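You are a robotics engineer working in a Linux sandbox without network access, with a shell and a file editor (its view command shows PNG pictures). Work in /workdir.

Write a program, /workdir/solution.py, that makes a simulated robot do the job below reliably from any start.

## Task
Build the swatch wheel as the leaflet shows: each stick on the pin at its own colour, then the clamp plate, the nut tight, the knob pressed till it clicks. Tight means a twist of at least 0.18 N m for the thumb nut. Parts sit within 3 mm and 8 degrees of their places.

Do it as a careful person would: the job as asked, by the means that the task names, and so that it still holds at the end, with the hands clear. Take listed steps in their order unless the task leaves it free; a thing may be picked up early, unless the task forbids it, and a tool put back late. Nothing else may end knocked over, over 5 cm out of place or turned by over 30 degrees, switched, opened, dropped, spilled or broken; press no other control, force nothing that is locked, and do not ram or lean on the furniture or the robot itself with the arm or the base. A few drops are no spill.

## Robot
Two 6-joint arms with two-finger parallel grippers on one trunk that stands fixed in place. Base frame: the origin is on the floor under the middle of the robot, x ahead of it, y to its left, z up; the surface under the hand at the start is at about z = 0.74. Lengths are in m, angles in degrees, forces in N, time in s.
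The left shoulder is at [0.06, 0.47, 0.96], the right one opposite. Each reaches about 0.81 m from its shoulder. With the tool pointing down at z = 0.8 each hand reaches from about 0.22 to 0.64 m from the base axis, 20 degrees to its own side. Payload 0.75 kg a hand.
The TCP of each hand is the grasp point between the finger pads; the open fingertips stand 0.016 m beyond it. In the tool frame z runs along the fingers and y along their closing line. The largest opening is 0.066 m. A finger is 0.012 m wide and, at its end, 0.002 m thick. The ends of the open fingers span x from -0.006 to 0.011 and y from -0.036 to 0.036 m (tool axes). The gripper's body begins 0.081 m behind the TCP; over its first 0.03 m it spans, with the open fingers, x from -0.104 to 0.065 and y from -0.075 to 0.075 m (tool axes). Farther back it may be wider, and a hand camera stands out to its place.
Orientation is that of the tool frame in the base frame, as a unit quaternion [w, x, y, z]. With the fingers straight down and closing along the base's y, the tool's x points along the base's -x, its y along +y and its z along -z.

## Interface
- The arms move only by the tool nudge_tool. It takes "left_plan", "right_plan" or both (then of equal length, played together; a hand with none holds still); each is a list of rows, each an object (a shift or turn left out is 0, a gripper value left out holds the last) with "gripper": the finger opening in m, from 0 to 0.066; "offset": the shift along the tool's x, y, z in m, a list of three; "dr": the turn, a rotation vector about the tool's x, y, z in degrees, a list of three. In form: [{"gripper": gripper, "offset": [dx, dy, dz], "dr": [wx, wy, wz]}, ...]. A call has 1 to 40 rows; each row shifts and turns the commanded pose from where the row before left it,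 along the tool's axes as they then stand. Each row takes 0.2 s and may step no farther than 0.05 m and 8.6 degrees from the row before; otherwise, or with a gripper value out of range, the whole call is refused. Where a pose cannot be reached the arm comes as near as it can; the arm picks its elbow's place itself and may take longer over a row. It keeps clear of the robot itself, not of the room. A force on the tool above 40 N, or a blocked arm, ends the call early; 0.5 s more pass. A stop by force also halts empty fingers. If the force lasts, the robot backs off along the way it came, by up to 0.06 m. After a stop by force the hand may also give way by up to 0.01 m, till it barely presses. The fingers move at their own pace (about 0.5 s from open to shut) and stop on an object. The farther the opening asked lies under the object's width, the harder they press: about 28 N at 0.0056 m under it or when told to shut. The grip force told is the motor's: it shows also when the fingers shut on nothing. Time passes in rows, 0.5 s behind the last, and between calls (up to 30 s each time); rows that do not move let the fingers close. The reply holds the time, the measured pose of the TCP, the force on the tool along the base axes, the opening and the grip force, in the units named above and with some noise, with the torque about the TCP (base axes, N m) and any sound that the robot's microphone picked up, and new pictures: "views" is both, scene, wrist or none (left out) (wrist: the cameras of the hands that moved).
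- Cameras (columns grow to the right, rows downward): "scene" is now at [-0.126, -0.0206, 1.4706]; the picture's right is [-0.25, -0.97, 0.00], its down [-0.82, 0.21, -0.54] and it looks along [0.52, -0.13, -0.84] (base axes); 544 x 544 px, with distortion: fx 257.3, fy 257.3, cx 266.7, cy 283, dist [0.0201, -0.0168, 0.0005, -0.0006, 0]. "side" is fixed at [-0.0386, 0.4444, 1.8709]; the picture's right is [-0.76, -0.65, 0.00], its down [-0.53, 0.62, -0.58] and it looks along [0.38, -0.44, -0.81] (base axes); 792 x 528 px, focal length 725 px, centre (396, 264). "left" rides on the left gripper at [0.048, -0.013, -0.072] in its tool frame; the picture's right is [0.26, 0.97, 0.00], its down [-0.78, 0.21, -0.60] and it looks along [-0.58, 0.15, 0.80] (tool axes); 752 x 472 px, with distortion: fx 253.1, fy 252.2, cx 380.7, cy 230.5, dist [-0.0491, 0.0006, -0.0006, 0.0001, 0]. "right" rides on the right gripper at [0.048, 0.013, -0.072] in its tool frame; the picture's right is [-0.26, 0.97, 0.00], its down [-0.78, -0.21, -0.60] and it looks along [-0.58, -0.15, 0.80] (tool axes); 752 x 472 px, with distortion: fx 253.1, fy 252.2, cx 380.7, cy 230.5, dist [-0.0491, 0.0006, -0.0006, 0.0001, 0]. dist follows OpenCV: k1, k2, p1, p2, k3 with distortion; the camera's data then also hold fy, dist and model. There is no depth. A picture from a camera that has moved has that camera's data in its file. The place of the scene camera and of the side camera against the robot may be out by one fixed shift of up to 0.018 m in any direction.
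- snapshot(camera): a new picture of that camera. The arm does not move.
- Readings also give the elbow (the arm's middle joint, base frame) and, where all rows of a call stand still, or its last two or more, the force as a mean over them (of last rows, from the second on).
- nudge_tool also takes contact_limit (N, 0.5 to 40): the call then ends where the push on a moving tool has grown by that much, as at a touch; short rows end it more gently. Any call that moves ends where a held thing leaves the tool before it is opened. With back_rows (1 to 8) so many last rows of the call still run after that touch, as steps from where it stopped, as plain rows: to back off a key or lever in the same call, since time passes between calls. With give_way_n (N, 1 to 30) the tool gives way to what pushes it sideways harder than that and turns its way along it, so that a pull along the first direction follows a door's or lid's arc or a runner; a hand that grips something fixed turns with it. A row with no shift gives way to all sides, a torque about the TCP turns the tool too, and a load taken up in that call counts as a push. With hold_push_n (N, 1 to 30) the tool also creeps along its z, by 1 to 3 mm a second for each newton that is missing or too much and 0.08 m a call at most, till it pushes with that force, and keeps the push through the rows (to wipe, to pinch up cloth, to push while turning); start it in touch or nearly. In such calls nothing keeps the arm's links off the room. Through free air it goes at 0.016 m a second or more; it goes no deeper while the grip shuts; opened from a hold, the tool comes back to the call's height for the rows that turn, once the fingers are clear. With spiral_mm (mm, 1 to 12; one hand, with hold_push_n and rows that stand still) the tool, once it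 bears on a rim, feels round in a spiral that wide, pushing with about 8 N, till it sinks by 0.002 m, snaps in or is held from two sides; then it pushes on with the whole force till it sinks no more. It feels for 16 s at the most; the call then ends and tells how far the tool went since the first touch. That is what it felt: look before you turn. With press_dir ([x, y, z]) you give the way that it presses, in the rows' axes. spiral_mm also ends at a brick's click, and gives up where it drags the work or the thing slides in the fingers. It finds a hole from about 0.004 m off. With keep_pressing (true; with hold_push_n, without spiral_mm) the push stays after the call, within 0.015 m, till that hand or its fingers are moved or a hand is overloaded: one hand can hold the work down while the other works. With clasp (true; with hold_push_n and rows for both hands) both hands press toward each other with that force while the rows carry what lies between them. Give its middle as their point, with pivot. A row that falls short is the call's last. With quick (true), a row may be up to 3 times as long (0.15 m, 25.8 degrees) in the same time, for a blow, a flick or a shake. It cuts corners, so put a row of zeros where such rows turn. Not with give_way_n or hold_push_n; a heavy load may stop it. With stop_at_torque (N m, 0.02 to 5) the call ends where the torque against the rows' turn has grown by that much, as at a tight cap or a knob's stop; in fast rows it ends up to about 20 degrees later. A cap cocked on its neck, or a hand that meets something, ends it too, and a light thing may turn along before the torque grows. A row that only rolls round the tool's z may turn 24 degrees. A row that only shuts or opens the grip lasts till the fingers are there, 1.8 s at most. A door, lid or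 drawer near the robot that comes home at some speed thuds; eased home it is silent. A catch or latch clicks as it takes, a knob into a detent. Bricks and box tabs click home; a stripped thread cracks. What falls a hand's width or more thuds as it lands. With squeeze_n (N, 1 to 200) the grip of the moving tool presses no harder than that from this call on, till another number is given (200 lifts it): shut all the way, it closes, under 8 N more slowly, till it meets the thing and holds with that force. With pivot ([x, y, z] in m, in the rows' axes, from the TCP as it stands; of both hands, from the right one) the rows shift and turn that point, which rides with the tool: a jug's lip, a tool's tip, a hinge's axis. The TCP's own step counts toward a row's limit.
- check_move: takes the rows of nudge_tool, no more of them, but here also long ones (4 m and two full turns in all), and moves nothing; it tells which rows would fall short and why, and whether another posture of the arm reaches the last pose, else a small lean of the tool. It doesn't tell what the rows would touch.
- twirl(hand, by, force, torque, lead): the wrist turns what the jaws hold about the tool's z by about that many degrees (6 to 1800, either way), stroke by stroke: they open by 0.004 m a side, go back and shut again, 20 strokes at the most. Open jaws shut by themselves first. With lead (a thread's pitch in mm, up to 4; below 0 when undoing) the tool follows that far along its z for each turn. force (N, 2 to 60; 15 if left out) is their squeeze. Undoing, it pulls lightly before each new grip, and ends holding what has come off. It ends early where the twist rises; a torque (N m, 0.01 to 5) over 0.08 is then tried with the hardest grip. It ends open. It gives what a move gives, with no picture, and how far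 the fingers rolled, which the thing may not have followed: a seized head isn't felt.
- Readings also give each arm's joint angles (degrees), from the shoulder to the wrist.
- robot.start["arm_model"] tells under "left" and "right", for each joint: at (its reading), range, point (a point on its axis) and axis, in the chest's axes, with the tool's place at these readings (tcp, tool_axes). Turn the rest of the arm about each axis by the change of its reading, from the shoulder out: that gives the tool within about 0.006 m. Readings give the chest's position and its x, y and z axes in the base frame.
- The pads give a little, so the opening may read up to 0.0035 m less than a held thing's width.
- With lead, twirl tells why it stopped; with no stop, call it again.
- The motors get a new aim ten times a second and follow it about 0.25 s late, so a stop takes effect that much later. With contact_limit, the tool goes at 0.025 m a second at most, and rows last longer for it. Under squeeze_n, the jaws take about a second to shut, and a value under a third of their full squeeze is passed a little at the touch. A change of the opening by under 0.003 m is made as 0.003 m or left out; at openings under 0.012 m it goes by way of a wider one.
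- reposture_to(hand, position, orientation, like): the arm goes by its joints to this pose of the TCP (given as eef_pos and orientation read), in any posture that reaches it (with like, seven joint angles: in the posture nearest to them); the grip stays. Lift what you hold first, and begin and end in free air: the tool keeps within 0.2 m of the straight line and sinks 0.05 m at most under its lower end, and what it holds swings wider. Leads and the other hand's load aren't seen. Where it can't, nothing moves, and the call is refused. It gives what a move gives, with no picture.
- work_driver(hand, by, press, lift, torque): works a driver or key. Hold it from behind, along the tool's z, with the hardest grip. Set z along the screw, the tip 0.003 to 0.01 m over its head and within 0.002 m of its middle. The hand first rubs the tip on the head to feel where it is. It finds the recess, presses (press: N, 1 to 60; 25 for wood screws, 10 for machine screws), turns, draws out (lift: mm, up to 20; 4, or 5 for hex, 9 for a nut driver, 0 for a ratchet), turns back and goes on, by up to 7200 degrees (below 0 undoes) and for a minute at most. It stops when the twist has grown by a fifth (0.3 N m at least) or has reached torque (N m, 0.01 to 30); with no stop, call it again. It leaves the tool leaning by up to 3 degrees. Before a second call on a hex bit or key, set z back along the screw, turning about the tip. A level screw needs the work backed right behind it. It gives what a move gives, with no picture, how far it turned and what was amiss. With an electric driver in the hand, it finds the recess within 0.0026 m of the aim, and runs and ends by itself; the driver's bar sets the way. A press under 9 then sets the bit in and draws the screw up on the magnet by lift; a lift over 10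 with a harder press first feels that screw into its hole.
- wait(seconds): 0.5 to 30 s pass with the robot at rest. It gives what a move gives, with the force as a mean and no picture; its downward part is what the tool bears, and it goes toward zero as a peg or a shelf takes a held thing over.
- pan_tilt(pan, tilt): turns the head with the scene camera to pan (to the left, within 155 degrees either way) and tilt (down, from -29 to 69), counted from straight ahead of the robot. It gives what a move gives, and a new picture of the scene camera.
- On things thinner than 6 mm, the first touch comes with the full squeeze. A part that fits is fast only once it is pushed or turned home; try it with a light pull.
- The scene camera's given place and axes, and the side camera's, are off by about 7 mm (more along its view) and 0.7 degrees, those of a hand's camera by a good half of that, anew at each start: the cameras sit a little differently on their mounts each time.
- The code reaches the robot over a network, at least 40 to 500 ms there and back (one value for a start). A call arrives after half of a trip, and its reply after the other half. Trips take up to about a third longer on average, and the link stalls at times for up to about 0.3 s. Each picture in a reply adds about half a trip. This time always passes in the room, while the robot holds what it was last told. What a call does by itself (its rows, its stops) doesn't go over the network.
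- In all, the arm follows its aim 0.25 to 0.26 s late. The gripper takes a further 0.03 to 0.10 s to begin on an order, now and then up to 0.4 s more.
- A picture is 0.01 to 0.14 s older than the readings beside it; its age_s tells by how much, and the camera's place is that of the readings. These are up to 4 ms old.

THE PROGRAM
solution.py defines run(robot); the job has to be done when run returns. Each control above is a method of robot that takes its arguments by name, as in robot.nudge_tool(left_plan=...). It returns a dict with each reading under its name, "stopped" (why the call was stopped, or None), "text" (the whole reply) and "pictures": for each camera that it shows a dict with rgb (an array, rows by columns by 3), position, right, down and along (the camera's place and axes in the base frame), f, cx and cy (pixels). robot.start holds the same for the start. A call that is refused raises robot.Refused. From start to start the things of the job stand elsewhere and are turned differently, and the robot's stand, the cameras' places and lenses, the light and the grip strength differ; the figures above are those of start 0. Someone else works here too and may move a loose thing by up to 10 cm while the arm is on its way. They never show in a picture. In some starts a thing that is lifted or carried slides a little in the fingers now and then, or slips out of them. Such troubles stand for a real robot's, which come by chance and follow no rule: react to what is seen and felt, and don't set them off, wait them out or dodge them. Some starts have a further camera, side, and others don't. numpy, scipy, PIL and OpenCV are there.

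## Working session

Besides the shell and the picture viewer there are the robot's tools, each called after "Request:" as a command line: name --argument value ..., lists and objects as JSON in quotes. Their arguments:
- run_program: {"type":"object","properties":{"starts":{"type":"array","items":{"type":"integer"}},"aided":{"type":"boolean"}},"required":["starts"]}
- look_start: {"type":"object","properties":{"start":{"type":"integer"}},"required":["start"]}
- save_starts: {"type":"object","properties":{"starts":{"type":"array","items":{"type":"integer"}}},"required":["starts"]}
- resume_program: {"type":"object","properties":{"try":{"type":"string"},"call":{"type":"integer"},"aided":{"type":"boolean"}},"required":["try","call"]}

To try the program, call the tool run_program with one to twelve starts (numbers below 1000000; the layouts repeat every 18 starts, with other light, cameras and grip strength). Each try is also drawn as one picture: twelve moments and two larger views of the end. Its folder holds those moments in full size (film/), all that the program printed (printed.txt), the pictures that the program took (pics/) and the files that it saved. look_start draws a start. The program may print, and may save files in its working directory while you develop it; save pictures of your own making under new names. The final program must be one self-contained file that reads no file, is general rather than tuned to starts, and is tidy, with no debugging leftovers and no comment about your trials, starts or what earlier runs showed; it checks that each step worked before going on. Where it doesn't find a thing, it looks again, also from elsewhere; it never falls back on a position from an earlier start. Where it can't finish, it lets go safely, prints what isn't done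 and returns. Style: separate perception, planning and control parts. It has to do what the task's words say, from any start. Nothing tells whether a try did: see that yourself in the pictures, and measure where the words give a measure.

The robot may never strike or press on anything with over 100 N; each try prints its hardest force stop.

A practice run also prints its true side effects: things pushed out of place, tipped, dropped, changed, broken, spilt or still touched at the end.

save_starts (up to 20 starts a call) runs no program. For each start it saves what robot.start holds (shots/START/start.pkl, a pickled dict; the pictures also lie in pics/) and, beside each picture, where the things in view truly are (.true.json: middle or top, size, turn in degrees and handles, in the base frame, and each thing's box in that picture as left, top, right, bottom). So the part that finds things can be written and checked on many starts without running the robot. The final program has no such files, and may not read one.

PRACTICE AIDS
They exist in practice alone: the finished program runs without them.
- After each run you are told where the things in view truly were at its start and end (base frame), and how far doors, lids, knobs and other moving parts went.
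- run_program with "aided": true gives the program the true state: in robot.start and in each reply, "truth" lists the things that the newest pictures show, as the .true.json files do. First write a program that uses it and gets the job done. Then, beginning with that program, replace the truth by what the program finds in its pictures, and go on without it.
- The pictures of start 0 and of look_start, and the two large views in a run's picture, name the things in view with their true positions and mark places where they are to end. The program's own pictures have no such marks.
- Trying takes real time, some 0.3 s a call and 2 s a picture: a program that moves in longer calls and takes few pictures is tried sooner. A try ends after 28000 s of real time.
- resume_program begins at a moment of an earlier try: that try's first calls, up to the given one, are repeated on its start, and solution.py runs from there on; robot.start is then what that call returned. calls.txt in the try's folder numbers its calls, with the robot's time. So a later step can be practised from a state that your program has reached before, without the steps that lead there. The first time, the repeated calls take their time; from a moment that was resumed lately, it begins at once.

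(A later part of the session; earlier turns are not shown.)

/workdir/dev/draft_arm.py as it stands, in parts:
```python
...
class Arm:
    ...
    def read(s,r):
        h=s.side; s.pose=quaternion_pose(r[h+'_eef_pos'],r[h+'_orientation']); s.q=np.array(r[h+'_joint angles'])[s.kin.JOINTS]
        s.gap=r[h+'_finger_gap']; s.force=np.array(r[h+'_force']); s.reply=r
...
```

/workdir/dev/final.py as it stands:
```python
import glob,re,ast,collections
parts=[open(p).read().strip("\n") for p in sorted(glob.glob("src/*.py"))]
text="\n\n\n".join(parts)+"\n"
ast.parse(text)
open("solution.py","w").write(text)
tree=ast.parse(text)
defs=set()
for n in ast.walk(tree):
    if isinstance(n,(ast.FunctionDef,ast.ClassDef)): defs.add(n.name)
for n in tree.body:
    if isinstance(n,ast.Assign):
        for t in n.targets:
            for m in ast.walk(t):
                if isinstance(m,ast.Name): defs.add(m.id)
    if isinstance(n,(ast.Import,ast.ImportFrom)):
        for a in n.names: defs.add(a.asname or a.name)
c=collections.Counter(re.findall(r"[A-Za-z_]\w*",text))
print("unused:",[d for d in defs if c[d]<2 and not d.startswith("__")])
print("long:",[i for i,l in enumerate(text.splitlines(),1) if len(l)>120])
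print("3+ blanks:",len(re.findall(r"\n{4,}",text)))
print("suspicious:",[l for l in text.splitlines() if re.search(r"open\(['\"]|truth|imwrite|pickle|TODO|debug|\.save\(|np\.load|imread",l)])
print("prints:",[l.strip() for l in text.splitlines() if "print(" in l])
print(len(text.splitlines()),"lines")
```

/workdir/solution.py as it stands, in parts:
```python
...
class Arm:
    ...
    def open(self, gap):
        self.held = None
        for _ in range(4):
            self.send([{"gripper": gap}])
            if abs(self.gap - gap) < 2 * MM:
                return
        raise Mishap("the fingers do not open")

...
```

```bash
cd /workdir && cat src/e_arm.py src/f_bench.py
```

```text
# ======================================================================================
# Control: one arm with its hand and camera
# ======================================================================================

class Mishap(Exception):
    """A step went wrong in a way that another attempt may mend."""


class Refusal(Mishap):
    """The robot did not take a call, and nothing moved."""


class DeadEnd(Mishap):
    """All attempts at a step went wrong."""


class Arm:
    """Moves are given as true tool poses.

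    The joints stick within a dead band, so each command leads its goal by what the joints
    trail in that direction. The readings are off by some millimetres and turned by a few
    degrees; that offset and that skew are measured from what the camera sees.
    """

    TRAIL = np.array([[-0.1, -2.6, -0.7, -0.2, -0.2, -0.25], [0.1, -0.45, 0.0, 0.25, 0.15, 0.25]])
    DRIFT = np.array([0.15, 0.9, 0.4, 0.3, 0.3, 0.3])
    RUN_UP = np.array([0.6, 0.9, 1.3, 0.9, -1.6, 1.2])
    GIVE = np.array([0, 0.22, 0.1, 0, 0, 0])        # for each newton that the hand presses down

    def __init__(self, robot, side):
        self.robot, self.side, self.sign = robot, side, 1 if side == "left" else -1
        self.held, self.hold, self.heard_click = None, None, False
        self.kin = Kinematics(robot.start, side)
        self.offset, self.skew, self.levelled_at = np.zeros(3), np.zeros(3), None
        self.gain, self.trail = 1.0, self.TRAIL.copy()
        self._read(robot.start)
        self.aim = self.reading
        self.mount = inverse(self.reading) @ camera_pose(robot.start["pictures"][side])

    # ---- Readings

    def _read(self, reply):
        self.reading = quaternion_pose(reply[self.side + "_eef_pos"], reply[self.side + "_orientation"])
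        angles = np.array(reply[self.side + "_joint angles"])[self.kin.JOINTS]
        q = self.kin.solve(self.reading, angles)
        self.q = q if q is not None and np.abs(q - angles).max() < 3 else angles
        self.gap = reply[self.side + "_finger_gap"]
        self.squeeze = reply[self.side + "_grasp_force"]
        self.push = -np.dot(reply[self.side + "_force"], self.reading[:3, 2])
        self.twist = -np.dot(reply[self.side + "_ft_torque"], self.reading[:3, 2])

    def _skew_at(self, position):
        return rot([0, 0, self.kin.bearing(position)]) @ self.skew

    @property
    def pose(self):
        return displaced(self.reading, self.offset, self._skew_at(self.reading[:3, 3]))

    def as_read(self, t):
        return displaced(t, -self.offset, -self._skew_at(t[:3, 3] - self.offset))

    @property
    def skew_doubt(self):
        """The skew holds only about the posture in which it was measured."""
        change = np.inf if self.levelled_at is None else norm((self.q - self.levelled_at)[1:5])
        return min(0.2 + (change / 35) ** 2, 5.0)

    def level_by(self, fit):
        """Corrects the skew by a thing that is known to stand level, and gives that thing's pose anew."""
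        in_tool = inverse(self.pose) @ fit.pose
        self.skew += rot([0, 0, -self.kin.bearing(self.reading[:3, 3])]) @ rotvec(righting(fit.pose[:3, 2]))
        if fit.count >= 120 and fit.support > 0.7:
            self.levelled_at = self.q
        t = self.pose @ in_tool
        return flat(t[:3, 3], heading(t[:3, 0]))

    def align(self, tool, seen, true):
        """Corrects the readings by a thing that was seen from a tool pose, and whose true pose is given."""
        yaw = UP * difference(true, seen)[1]
        self.skew += yaw
        self.offset += true[:3, 3] - apply(displaced(tool, 0, yaw) @ inverse(tool), seen[:3, 3])

    def room(self, t):
        return self.kin.room(self.as_read(t))

    def call(self, name, **arguments):
        try:
            reply = getattr(self.robot, name)(**arguments)
        except self.robot.Refused as refusal:
            raise Refusal(f"{name} was refused: {refusal}") from None
        if self.side + "_eef_pos" in reply:
            self._read(reply)
        if reply["stopped"] or "out of reach" in reply["text"]:
            self.aim = self.reading
        self.heard_click |= any(sound in str(reply.get("heard")) for sound in ("snap", "click"))
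        return reply

    def picture(self):
        return self.call("snapshot", camera=self.side)["pictures"][self.side]

    def look(self):
        t = self.pose
        view = View(self.picture(), t @ self.mount, self.gain)
        return view.behind(*(apply(t, solid) for solid in finger_solids(self.gap)))

    def as_now(self, view):
        """The latest view, placed by the skew as it has been corrected since."""
        return view.placed(self.pose @ self.mount)

    # ---- Moves

    def _joints_for(self, t):
        """The posture for a pose; a joint that would go a little beyond its stop stays there."""
        q = self.kin.posture(self.as_read(t))
        if q is None or norm(q - np.clip(q, *self.kin.range.T)) > 3:
            raise Mishap("a place is out of reach")
        return np.clip(q, *self.kin.range.T)

    def _line(self, start, end, step):
        """Postures that take the tool straight from one posture to another."""
        a, b = self.kin.forward(start), self.kin.forward(end)
        rolled = self.kin.forward(np.r_[end[:5], start[5]])
        swing = abs(end[5] - start[5]) + norm(difference(rolled, a)[1])
        count = int(np.ceil(max(norm(b[:3, 3] - a[:3, 3]) / step, swing / 8.0, 1)))
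        path = []
        for share in np.arange(1, count) / count:
            q = start + share * (end - start)
            straight = self.kin.solve(pose(self.kin.forward(q)[:3, :3], a[:3, 3] + share * (b - a)[:3, 3]), q)
            path.append(q if straight is None else straight)
        return path + [end]

    def _rows(self, commands):
        rows = []
        for command in commands:
            move, rotation = difference(command, self.aim)
            count = int(np.ceil(max(norm(move) / 0.049, norm(rotation) / 8.5, 1)))
            for _ in range(count):
                before, self.aim = self.aim, displaced(self.aim, move / count, rotation / count)
                step = inverse(before) @ self.aim
                rows.append({"offset": step[:3, 3].tolist(), "dr": rotvec(step).tolist()})
        return rows

    def send(self, rows, **options):
        for first in range(0, len(rows), 40):
            reply = self.call("nudge_tool", **{self.side + "_plan": rows[first:first + 40]}, **options)
            if reply["stopped"]:
                raise Mishap(reply["stopped"])
        return reply

    def _drive(self, path, gap=None):
        """Runs through postures; where a joint turns about, its slack is taken up first."""
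        q, commands = self.q, []
        commanded = self.kin.solve(self.aim, q)
        lead = self.trail.mean(0) if commanded is None else commanded - q
        for goal in path:
            step = goal - q
            needed = np.where(np.abs(step) > 0.03, np.where(step > 0, self.trail[1], self.trail[0]), lead)
            if not commands and np.abs(needed - lead).max() > 0.5:
                commands.append(q + lead + 0.85 * (needed - lead))
            q, lead = goal, needed
            commands.append(q + lead)
        limits = self.kin.range + [0.05, -0.05]
        rows = self._rows([self.kin.forward(np.clip(c, limits[:, 0], limits[:, 1])) for c in commands])
        if gap is not None:
            rows[0]["gripper"] = gap
        return self.send(rows + [{}])

    def _path(self, targets, step):
        path = [self.q]
        for target in targets:
            path += self._line(path[-1], self._joints_for(target), step)
        return path[1:]

    def move(self, *targets, step=0.04, gap=None):
        """Goes straight from target to target."""
        return self._drive(self._path(targets, step), gap)

    def nudge(self, move, step=0.004, **options):
        """Shifts the command as it stands, so that the joints stay loaded as they are."""
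        count = int(np.ceil(norm(move) / step))
        return self.send(self._rows([displaced(self.aim, move * k / count) for k in range(1, count + 1)]) + [{}],
                         **options)

    def lower(self, target, point=(0, 0, 0), push=5 * MM):
        """Comes down the last of the way in steps, and tells how far short it stayed; push limits the pressing."""
        allowed = self.miss(target, point)[2] + push
        for share in (0.7, 1.0, 1.0):
            height = self.miss(target, point)[2]
            step = min(max(share * height, height - 3 * MM), allowed)
            if height < MM or step < 0.5 * MM or self.push > 14:
                break
            self.nudge(-UP * step)
            allowed -= step
        return self.miss(target, point)[2]

    def feel_down(self, target, point=(0, 0, 0)):
        """Comes down in short steps to a height, or till it touches lightly."""
        free, height = max(self.push, 2.5), self.miss(target, point)[2]
        for _ in range(int(height / (1.8 * MM)) + 5):
            self.nudge(-UP * 1.8 * MM)
            before, height = height, self.miss(target, point)[2]
            if height < 0.5 * MM or (before - height < MM and self.push > free + 2.5):
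                break

    def relax(self):
        """Takes the command back to where the arm is, so that it barely presses."""
        self.send(self._rows([self.kin.forward(self.q + self.trail.mean(0))]) + [{}])

    def bear_down(self, force):
        """Presses down by the shoulder and the elbow alone, since the other joints would push sideways."""
        lead = np.where(self.GIVE, self.trail[1] + force * self.GIVE, self.trail.mean(0))
        self.send(self._rows([self.kin.forward(self.q + lead)]) + [{}])

    def press(self, point, most, shove=0.0):
        """Pushes a point of the tool down harder step by step, till a click is heard or a force is reached.

        If it has not clicked by then, a shove follows; the stop on force is its normal end.
        """
        start = self.pose
        with suppress(Mishap):
            for _ in range(14):
                if self.heard_click or self.push > most:
                    break
                self.nudge(-UP * 4 * MM - 0.5 * self.miss(start, point) * [1, 1, 0], step=0.005)
            if shove and not self.heard_click:
                self.nudge(-UP * shove, step=shove / 2)
        self.relax()

    def roll(self, angle, **options):
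        """Turns the wrist alone, clockwise as seen from above; tells whether it went all the way."""
        aim, start, count = self.aim, self.q[5], int(np.ceil(max(abs(angle), 1) / 24))
        self.aim = aim @ turn(z=angle)
        rows = [{"dr": [0, 0, angle / count]}] * count + [{}]
        stopped = self.call("nudge_tool", **{self.side + "_plan": rows}, **options)["stopped"]
        if stopped:
            self.send(self._rows([aim @ turn(z=self.q[5] - start)]))
        return not stopped

    def rise(self, height):
        self.move(lifted(self, self.pose, height), step=0.015)

    def fly(self, target):
        """Goes up to the travel height, and over to above the target."""
        move, rotation = difference(target, self.pose)
        if norm(move[:2]) < 0.025 and norm(rotation) < 12 and self.pose[2, 3] > target[2, 3] - 0.01:
            return
        if self.pose[2, 3] < TRAVEL_HEIGHT - 0.01:
            self.move(lifted(self, self.pose, min(0.03, TRAVEL_HEIGHT - self.pose[2, 3])), overhead(self, self.pose))
        self.swing(overhead(self, target))

    def swing(self, target):
        """Goes by the joints through free air; this also makes the commanded pose known exactly."""
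        q = self._joints_for(target)
        command = self.kin.forward(q + self.trail[(q > self.q).astype(int), np.arange(6)])
        x, y, z, w = Rotation.from_matrix(command[:3, :3]).as_quat()
        try:
            reply = self.call("reposture_to", hand=self.side, position=command[:3, 3].tolist(),
                              orientation=[w, x, y, z], like=np.insert(q, 2, 0.0).tolist())
        except Refusal:
            self.move(target)
            return
        if reply["stopped"]:
            raise Mishap(reply["stopped"])
        self.aim = command

    def arrive(self, target, via=(), gap=None, step=0.04):
        """Comes to a pose with each joint from its own fixed side, which makes the end repeatable."""
        goal = self._joints_for(target)
        start = goal - self.RUN_UP
        start[5] = np.clip(start[5], *self.kin.range[5])
        path = self._path(via, step)
        path += self._line(path[-1] if path else self.q, start - 0.2 * self.RUN_UP * [1, 1, 1, 1, 1, 0], step)
        self._drive(path + [start, start + 0.4 * self.RUN_UP, start + 0.75 * self.RUN_UP, goal], gap)
        used = (self.RUN_UP > 0).astype(int), np.arange(6)
        change = self.trail[used] - self.TRAIL[used] + 0.3 * np.clip(goal - self.q, -0.6, 0.6)
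        self.trail[used] = self.TRAIL[used] + np.clip(change, -self.DRIFT, self.DRIFT)

    def miss(self, target, point=(0, 0, 0)):
        """How far a point of the tool is from where it would be at the target."""
        return apply(self.pose, point) - apply(target, point)

    def settle(self, target, within, point=(0, 0, 0), tries=5, **options):
        """Arrives again and again, till a point of the tool is that near its place sideways."""
        for _ in range(tries):
            self.arrive(target, **options)
            options = {}
            miss = self.miss(target, point)
            if norm(miss[:2]) < within and abs(miss[2]) < within + MM:
                break

    # ---- Fingers

    def open(self, gap):
        self.held = None
        for _ in range(4):
            self.send([{"gripper": gap}])
            if abs(self.gap - gap) < 2 * MM:
                return
        raise Mishap("the fingers do not open")

    def close(self):
        self.send([{"gripper": 0.0}], squeeze_n=200)
        for _ in range(3):
            if self.squeeze < 10:
                self.send([{}])

    def ease_grip(self):
        self.send([{}], squeeze_n=5)

    def grips(self, width):
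        return -max(4.5 * MM, width / 4.5) < self.gap - width < 2.5 * MM and self.squeeze > 10


# ======================================================================================
# Control: finding, taking and moving things
# ======================================================================================

STICKS = [Stick(colour) for colour in COLOURS]
PLATE, NUT, KNOB = Plate(), Nut(), Knob()
PARTS = STICKS + [PLATE, NUT, KNOB]


class Bench:
    """Both arms, and what is known of the things on the table. One arm works while the other is parked."""

    def __init__(self, robot):
        self.robot = robot
        self.arms = [Arm(robot, side) for side in ("left", "right")]
        self.working = None
        self.wheel = flat([0.56, 0.0, HUB_HEIGHT])
        self.wheel_known = False
        self.fitted = []        # the names of the parts on the wheel
        self.lying = {}         # the poses of the loose parts, as last seen
        self.hints = {}         # where to begin the search for a part that has gone astray

    def other(self, arm):
        return self.arms[1 - self.arms.index(arm)]

    def holder(self, part):
        return next((arm for arm in self.arms if arm.held is part), None)

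    def nearer_arm(self, *points):
        return min(self.arms, key=lambda arm: norm(points - arm.kin.shoulder).max())

    def travel(self, arm, target):
        if target is None:
            raise Mishap("a place is out of reach")
        if self.working is self.other(arm):
            self.working.fly(parking(self.working))
        self.working = arm
        arm.fly(target)

    def calibrate(self):
        """Measures each camera's place on its hand and the colour of its light, over the bare table."""
        for arm in sorted(self.arms, key=lambda arm: -arm.sign * arm.pose[1, 3]):
            nominal, mounts = arm.mount, [true_mount(self.robot.start["pictures"][arm.side], arm.mount, arm.gap)]
            arm.open(WIDE_OPEN)
            for y, yaw in ((0.33, 90), (0.4, 120), (0.3, 60)):
                arm.swing(fingers_down([0.33, y * arm.sign, 0.86], yaw * arm.sign))
                picture = arm.picture()
                mounts.append(true_mount(picture, nominal, arm.gap))
                if mounts[-1] is not None:
                    break
            arm.mount = ([nominal] + [mount for mount in mounts if mount is not None])[-1]
            arm.gain = white_balance(picture, arm.pose @ arm.mount)
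            arm.fly(parking(arm))

    # ---- The wheel

    def sight_wheel(self, arm, view):
        """Brings the wheel's pose up to date from a view; tells whether it was seen."""
        if arm.held:
            view = view.behind(*arm.held.solids(arm.pose @ arm.hold))
        fit = find_wheel(view, self.wheel, self.fitted, arm.skew_doubt, self.wheel_known)
        self.wheel_known = fit is not None
        if self.wheel_known:
            self.wheel = arm.level_by(fit)
        return self.wheel_known

    def locate_wheel(self, arm=None):
        """Looks at the wheel with an arm's camera, and searches for it if it is not where it was."""
        for index, spot in enumerate([self.wheel[:3, 3]] + search_spots(self.wheel[:3, 3])):
            spot = np.r_[spot[:2], self.wheel[2, 3]]
            looker = arm if arm and index == 0 else self.nearer_arm(spot)
            target = viewpoint(looker, spot, 0.21)
            if target is not None:
                self.travel(looker, target)
                self.wheel = flat(spot, heading(self.wheel[:3, 0]))
                if self.sight_wheel(looker, looker.look()):
                    return
        raise Mishap("the wheel is nowhere to be seen")

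    def see_wheel(self, arm, view=None):
        """Looks at the wheel from where the arm stands, and else from elsewhere; tells whether it had stayed put."""
        before = self.wheel
        if not self.sight_wheel(arm, view or arm.look()):
            self.locate_wheel(arm)
            return False
        move, rotation = difference(self.wheel, before)
        return norm(move[:2]) < 0.012 and abs(rotation[2]) < 8

    def views_of_wheel(self, arm):
        """Views that show the wheel: from where the arm stands, then from side after side."""
        for swivel in (None, 0, 90, -90, 45, -45):
            if swivel is not None:
                target = viewpoint(arm, self.wheel[:3, 3], 0.19, swivel)
                if target is None:
                    continue
                self.travel(arm, target)
            view = arm.look()
            if self.sight_wheel(arm, view):
                yield arm.as_now(view)
            elif swivel is not None:
                self.locate_wheel(arm)

    def align_arms(self):
        """Corrects the readings so that both arms see the wheel at one place, and at its true height."""
        sights = []
        for arm in self.arms + self.arms[:1]:
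            self.locate_wheel(arm)
            sights.append((self.working, self.working.pose, self.wheel))
        (_, _, first), (one, _, second), (other, _, third) = sights
        if one is other or norm((first - third)[:3, 3]) > 6 * MM:
            raise Mishap("the wheel has moved")
        move, rotation = difference(third, second)
        self.wheel = displaced(second, move / 2, rotation / 2)
        self.wheel[2, 3] = HUB_HEIGHT
        for arm, tool, seen in sights[1:]:
            arm.align(tool, seen, self.wheel)

    def move_wheel(self, goal):
        """Draws or turns the wheel toward a pose; slowly if it carries anything."""
        first = self.nearer_arm(self.wheel[:3, 3], goal[:3, 3])
        for arm in (first, self.other(first)):
            grip, width = wheel_grip(arm, self.wheel, goal, self.fitted)
            if grip is not None and not arm.held:
                break
        else:
            raise Mishap("the wheel stands out of reach")
        self.travel(arm, grip)
        arm.move(raised(grip, HOVER + 0.005), gap=0.05)
        before = self.wheel
        if not self.see_wheel(arm):
            return
        grip = self.wheel @ inverse(before) @ grip
        arm.move(raised(grip, HOVER), gap=width + 0.024)
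        arm.move(grip, step=0.015)
        arm.close()
        if arm.grips(width):
            start, wheel, route = arm.pose, self.wheel, drag_route(arm, self.wheel, goal)
            try:
                arm.move(*route, step=0.004 if self.fitted else 0.013)
                arm.nudge(-0.6 * arm.miss(route[-1]) * [1, 1, 0])
            finally:
                moved = arm.pose @ inverse(start) @ wheel
                self.wheel, self.wheel_known = flat(np.r_[moved[:2, 3], wheel[2, 3]], heading(moved[:3, 0])), False
        arm.open(width + 0.024)
        arm.rise(HOVER + 0.005)
        arm.open(WIDE_OPEN)
        self.see_wheel(arm)

    def present_wheel(self, tasks, wanted=0):
        """Brings the wheel clear of the boards, and as far as may be to where the arms have room for the tasks."""
        for moves in range(8):
            if not self.wheel_known:
                self.locate_wheel()
            clear = self.fitted or -0.012 < self.wheel[0, 3] - BENCH < 0.04
            room = room_for(tasks, self.wheel) if clear else -1.0
            if room > (wanted if moves < 4 else 0):
                return
            place = bench_place(tasks, self.wheel)
            if clear and (place is None or room_for(tasks, place) < max(room, 0) + 1):
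                return
            if place is None:
                place = flat([BENCH, 0, self.wheel[2, 3]], heading(self.wheel[:3, 0]))
            self.move_wheel(drag_goal(self.wheel, place))
        if not clear:
            raise Mishap("the wheel cannot be drawn out")

    # ---- Loose parts

    def is_loose(self, part, t):
        """False for what is drawn on the leaflet behind the work, for the wheel's own sectors, and for the
        sticks on their pins."""
        seats = [self.wheel @ seat(name) for name in self.fitted if name in COLOURS and isinstance(part, Stick)]
        taken = any(norm(s[:2, 3] - t[:2, 3]) < 0.012 and norm(difference(s, t)[1]) < 15 for s in seats)
        inside = norm((t - self.wheel)[:2, 3]) < SECTOR_OUTER and t[2, 3] < HUB_HEIGHT - 0.015
        return not taken and not inside and t[0, 3] < LEAFLET and TABLE - 0.025 < t[2, 3] < HUB_HEIGHT + 0.04

    def sight(self, part, view, near, span):
        """Notes where a loose part lies if a view shows it; tells whether it does."""
        levels = [near[2]] + ([HUB_HEIGHT + 3 * MM] if norm((near - self.wheel[:3, 3])[:2]) < span + 0.06 else [])
        for level in levels:
            fit = part.find(view, np.r_[near[:2], level], span)
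            if fit and self.is_loose(part, fit.pose):
                self.lying[part] = fit.pose
                return True
        return False

    def sight_at_seat(self, arm, part, view):
        """The same for a stick that was left at its pin, where it does not stand out from the wheel."""
        there = isinstance(part, Stick) and norm((self.lying[part] - self.wheel @ seat(part.name))[:3, 3]) < 0.02
        seen = there and self.sight_wheel(arm, view) and stick_at_seat(arm.as_now(view), self.wheel, part)
        if seen:
            self.lying[part] = seen[0]
        return bool(seen)

    def locate(self, part):
        """Looks from place after place till the part is found, and notes other parts on the way.

        If it was lost about the wheel, that is drawn aside for the second round.
        """
        first = [self.hints[part]] if part in self.hints else supply_spots(part)
        for swivel in (0, 70):
            if swivel and self.may_be_on_wheel(part):
                self.move_wheel(displaced(self.wheel, [0, -np.copysign(0.12, self.wheel[1, 3]) - self.wheel[1, 3], 0]))
            for spot in first + search_spots(np.mean(first, 0)):
                if part in self.lying:
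                    return
                arm = self.nearer_arm(spot)
                target = viewpoint(arm, spot, 0.22, swivel * arm.sign)
                if target is None:
                    continue
                self.travel(arm, target)
                view = arm.look()
                for sought in PARTS:
                    if sought not in self.lying and sought.name not in self.fitted and not self.holder(sought):
                        self.sight(sought, view, spot, 0.15)
        if part not in self.lying:
            raise Mishap(f"the {part} is nowhere to be seen")

    def forget(self, part, place):
        self.lying.pop(part, None)
        self.hints[part] = np.r_[place[:2], BOARD]

    def may_be_on_wheel(self, part):
        """Whether a part has left the hand about the wheel, on purpose or by slipping out."""
        gone = part in self.hints and part not in self.lying and not self.holder(part)
        return gone and norm((self.hints[part] - self.wheel[:3, 3])[:2]) < 0.16

    def note_fitted(self, part, fitted):
        self.fitted = [name for name in self.fitted if name != part.name] + [part.name] * fitted
        self.forget(part, self.wheel[:3, 3])

    def taker(self, part):
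        """The arm that is to take a part."""
        self.locate(part)
        first = self.nearer_arm(self.lying[part][:3, 3])
        for arm in (first, self.other(first)):
            if grips_for(arm, part, self.lying[part]):
                return arm
        self.forget(part, self.lying[part][:3, 3])
        raise Mishap(f"the {part} lies out of reach")

    def approach(self, arm, part):
        """Hovers over a part till it is seen where the hand expects it, and gives the grip."""
        for _ in range(4):
            place = self.lying[part][:3, 3]
            grip = grip_for(arm, part, self.lying[part], self.wheel)
            self.travel(arm, grip)
            arm.arrive(raised(grip, HOVER), gap=WIDE_OPEN)
            view = arm.look()
            seen = self.sight_at_seat(arm, part, view)
            if not (seen or self.sight(part, view, place, 0.03) or self.sight(part, view, place, 0.13)):
                break
            anew = grip_for(arm, part, self.lying[part], self.wheel)
            if anew is not None and norm(anew[:3, 3] - grip[:3, 3]) < 0.015 and norm(difference(anew, grip)[1]) < 12:
                return anew
        self.forget(part, place)
        raise Mishap(f"the {part} is not where it was")

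    def take(self, arm, part):
        for _ in range(3):
            if (goal := uncovering(self.wheel, part, self.lying[part])) is not None:
                self.move_wheel(goal)
        grip = self.approach(arm, part)
        lying = self.lying[part]
        arm.settle(raised(grip, 0.018), 1.6 * MM, tries=3, gap=part.opening)
        if arm.lower(grip, push=3 * MM) > 2 * MM:
            arm.relax()
        arm.close()
        above_pads = isinstance(part, Stick) and arm.gap < part.width - 2.1 * MM
        if above_pads or not arm.grips(part.width):
            arm.open(part.opening)
            arm.rise(HOVER)
            raise Mishap(f"the fingers missed the {part}")
        arm.held, arm.hold = part, expected_hold(part, arm.pose, lying)
        self.forget(part, lying[:3, 3])
        arm.rise(0.03)
        self.check_hold(arm, arm.look())

    def check_hold(self, arm, view, touched=False):
        """Measures anew how the part sits in the fingers, where it may have slid or tipped."""
        part = arm.held
        if not arm.grips(part.width):
            raise Mishap(f"the {part} has slipped out")
        hold = held_pose(view, part, arm.pose, arm.hold, touched)
        if hold is not None:
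            arm.hold = hold

    def set_down(self, arm):
        """Lays what the hand holds on a free spot of the table, close to its arm."""
        part = arm.held
        others = np.array([t[:3, 3] for t in self.lying.values()] + [self.wheel[:3, 3]])
        spots = [np.array([x, y * arm.sign, TABLE]) for x, y in ((0.37, 0.27), (0.36, 0.36), (0.28, 0.24))]
        spot = max(spots, key=lambda spot: min(norm((others - spot)[:, :2]).min(), 0.08))
        target = laying_pose(arm, spot, arm.hold)
        self.travel(arm, target)
        target = raised(target, max(TABLE - apply(target, [TIP_NEAR, TIP_FAR])[:, 2].min(), 0))
        arm.arrive(raised(target, 0.02))
        arm.feel_down(raised(target, -8 * MM))
        arm.relax()
        t = arm.pose @ arm.hold
        self.lying[part] = flat(t[:3, 3], heading(t[:3, 0]))
        arm.open(part.opening)
        arm.rise(HOVER)

    def lay_aside(self, part):
        if not self.holder(part):
            self.take(self.taker(part), part)
        self.set_down(self.holder(part))
```

```bash
cd /workdir && python3 - <<'EOF'
p="src/a_geometry.py"
s=open(p).read()
doc='''"""Builds the swatch wheel: ten sticks on the pins at their colours, the clamp plate, the thumb nut and the knob.

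The hand cameras find each part by fitting its outline to their pictures. The wheel is drawn to where both arms
reach it, and one arm at a time fetches a part, threads it on by sight and touch, and looks whether it sits.
The file holds, in this order: geometry, the parts' shapes, perception, planning, control and the job.
"""

'''
if not s.startswith('"""'): open(p,"w").write(doc+s)
EOF
python3 dev/final.py; grep -n -A1 "^# =====" solution.py | grep -v "=====" | grep "# "; cp solution.py dev/final_043.py
```

```text
unused: []
long: []
3+ blanks: 0
suspicious: []
prints: ['print(f"Trying again: {mishap}")', 'print(f"Stopping: {mishap}")', 'print("Not done: " + "; ".join(job.undone()) if job.undone() else "The swatch wheel is built.")']
2157 lines
22-# Geometry: poses are 4 x 4 matrices, lengths in metres, angles in degrees
109-# The parts and the hand, each in its own frame
162-# Perception: pictures, and the fitting of known outlines to them
882-# Planning: what an arm can reach, and how
1201-# Control: one arm with its hand and camera
1514-# Control: finding, taking and moving things
1824-# The job
```

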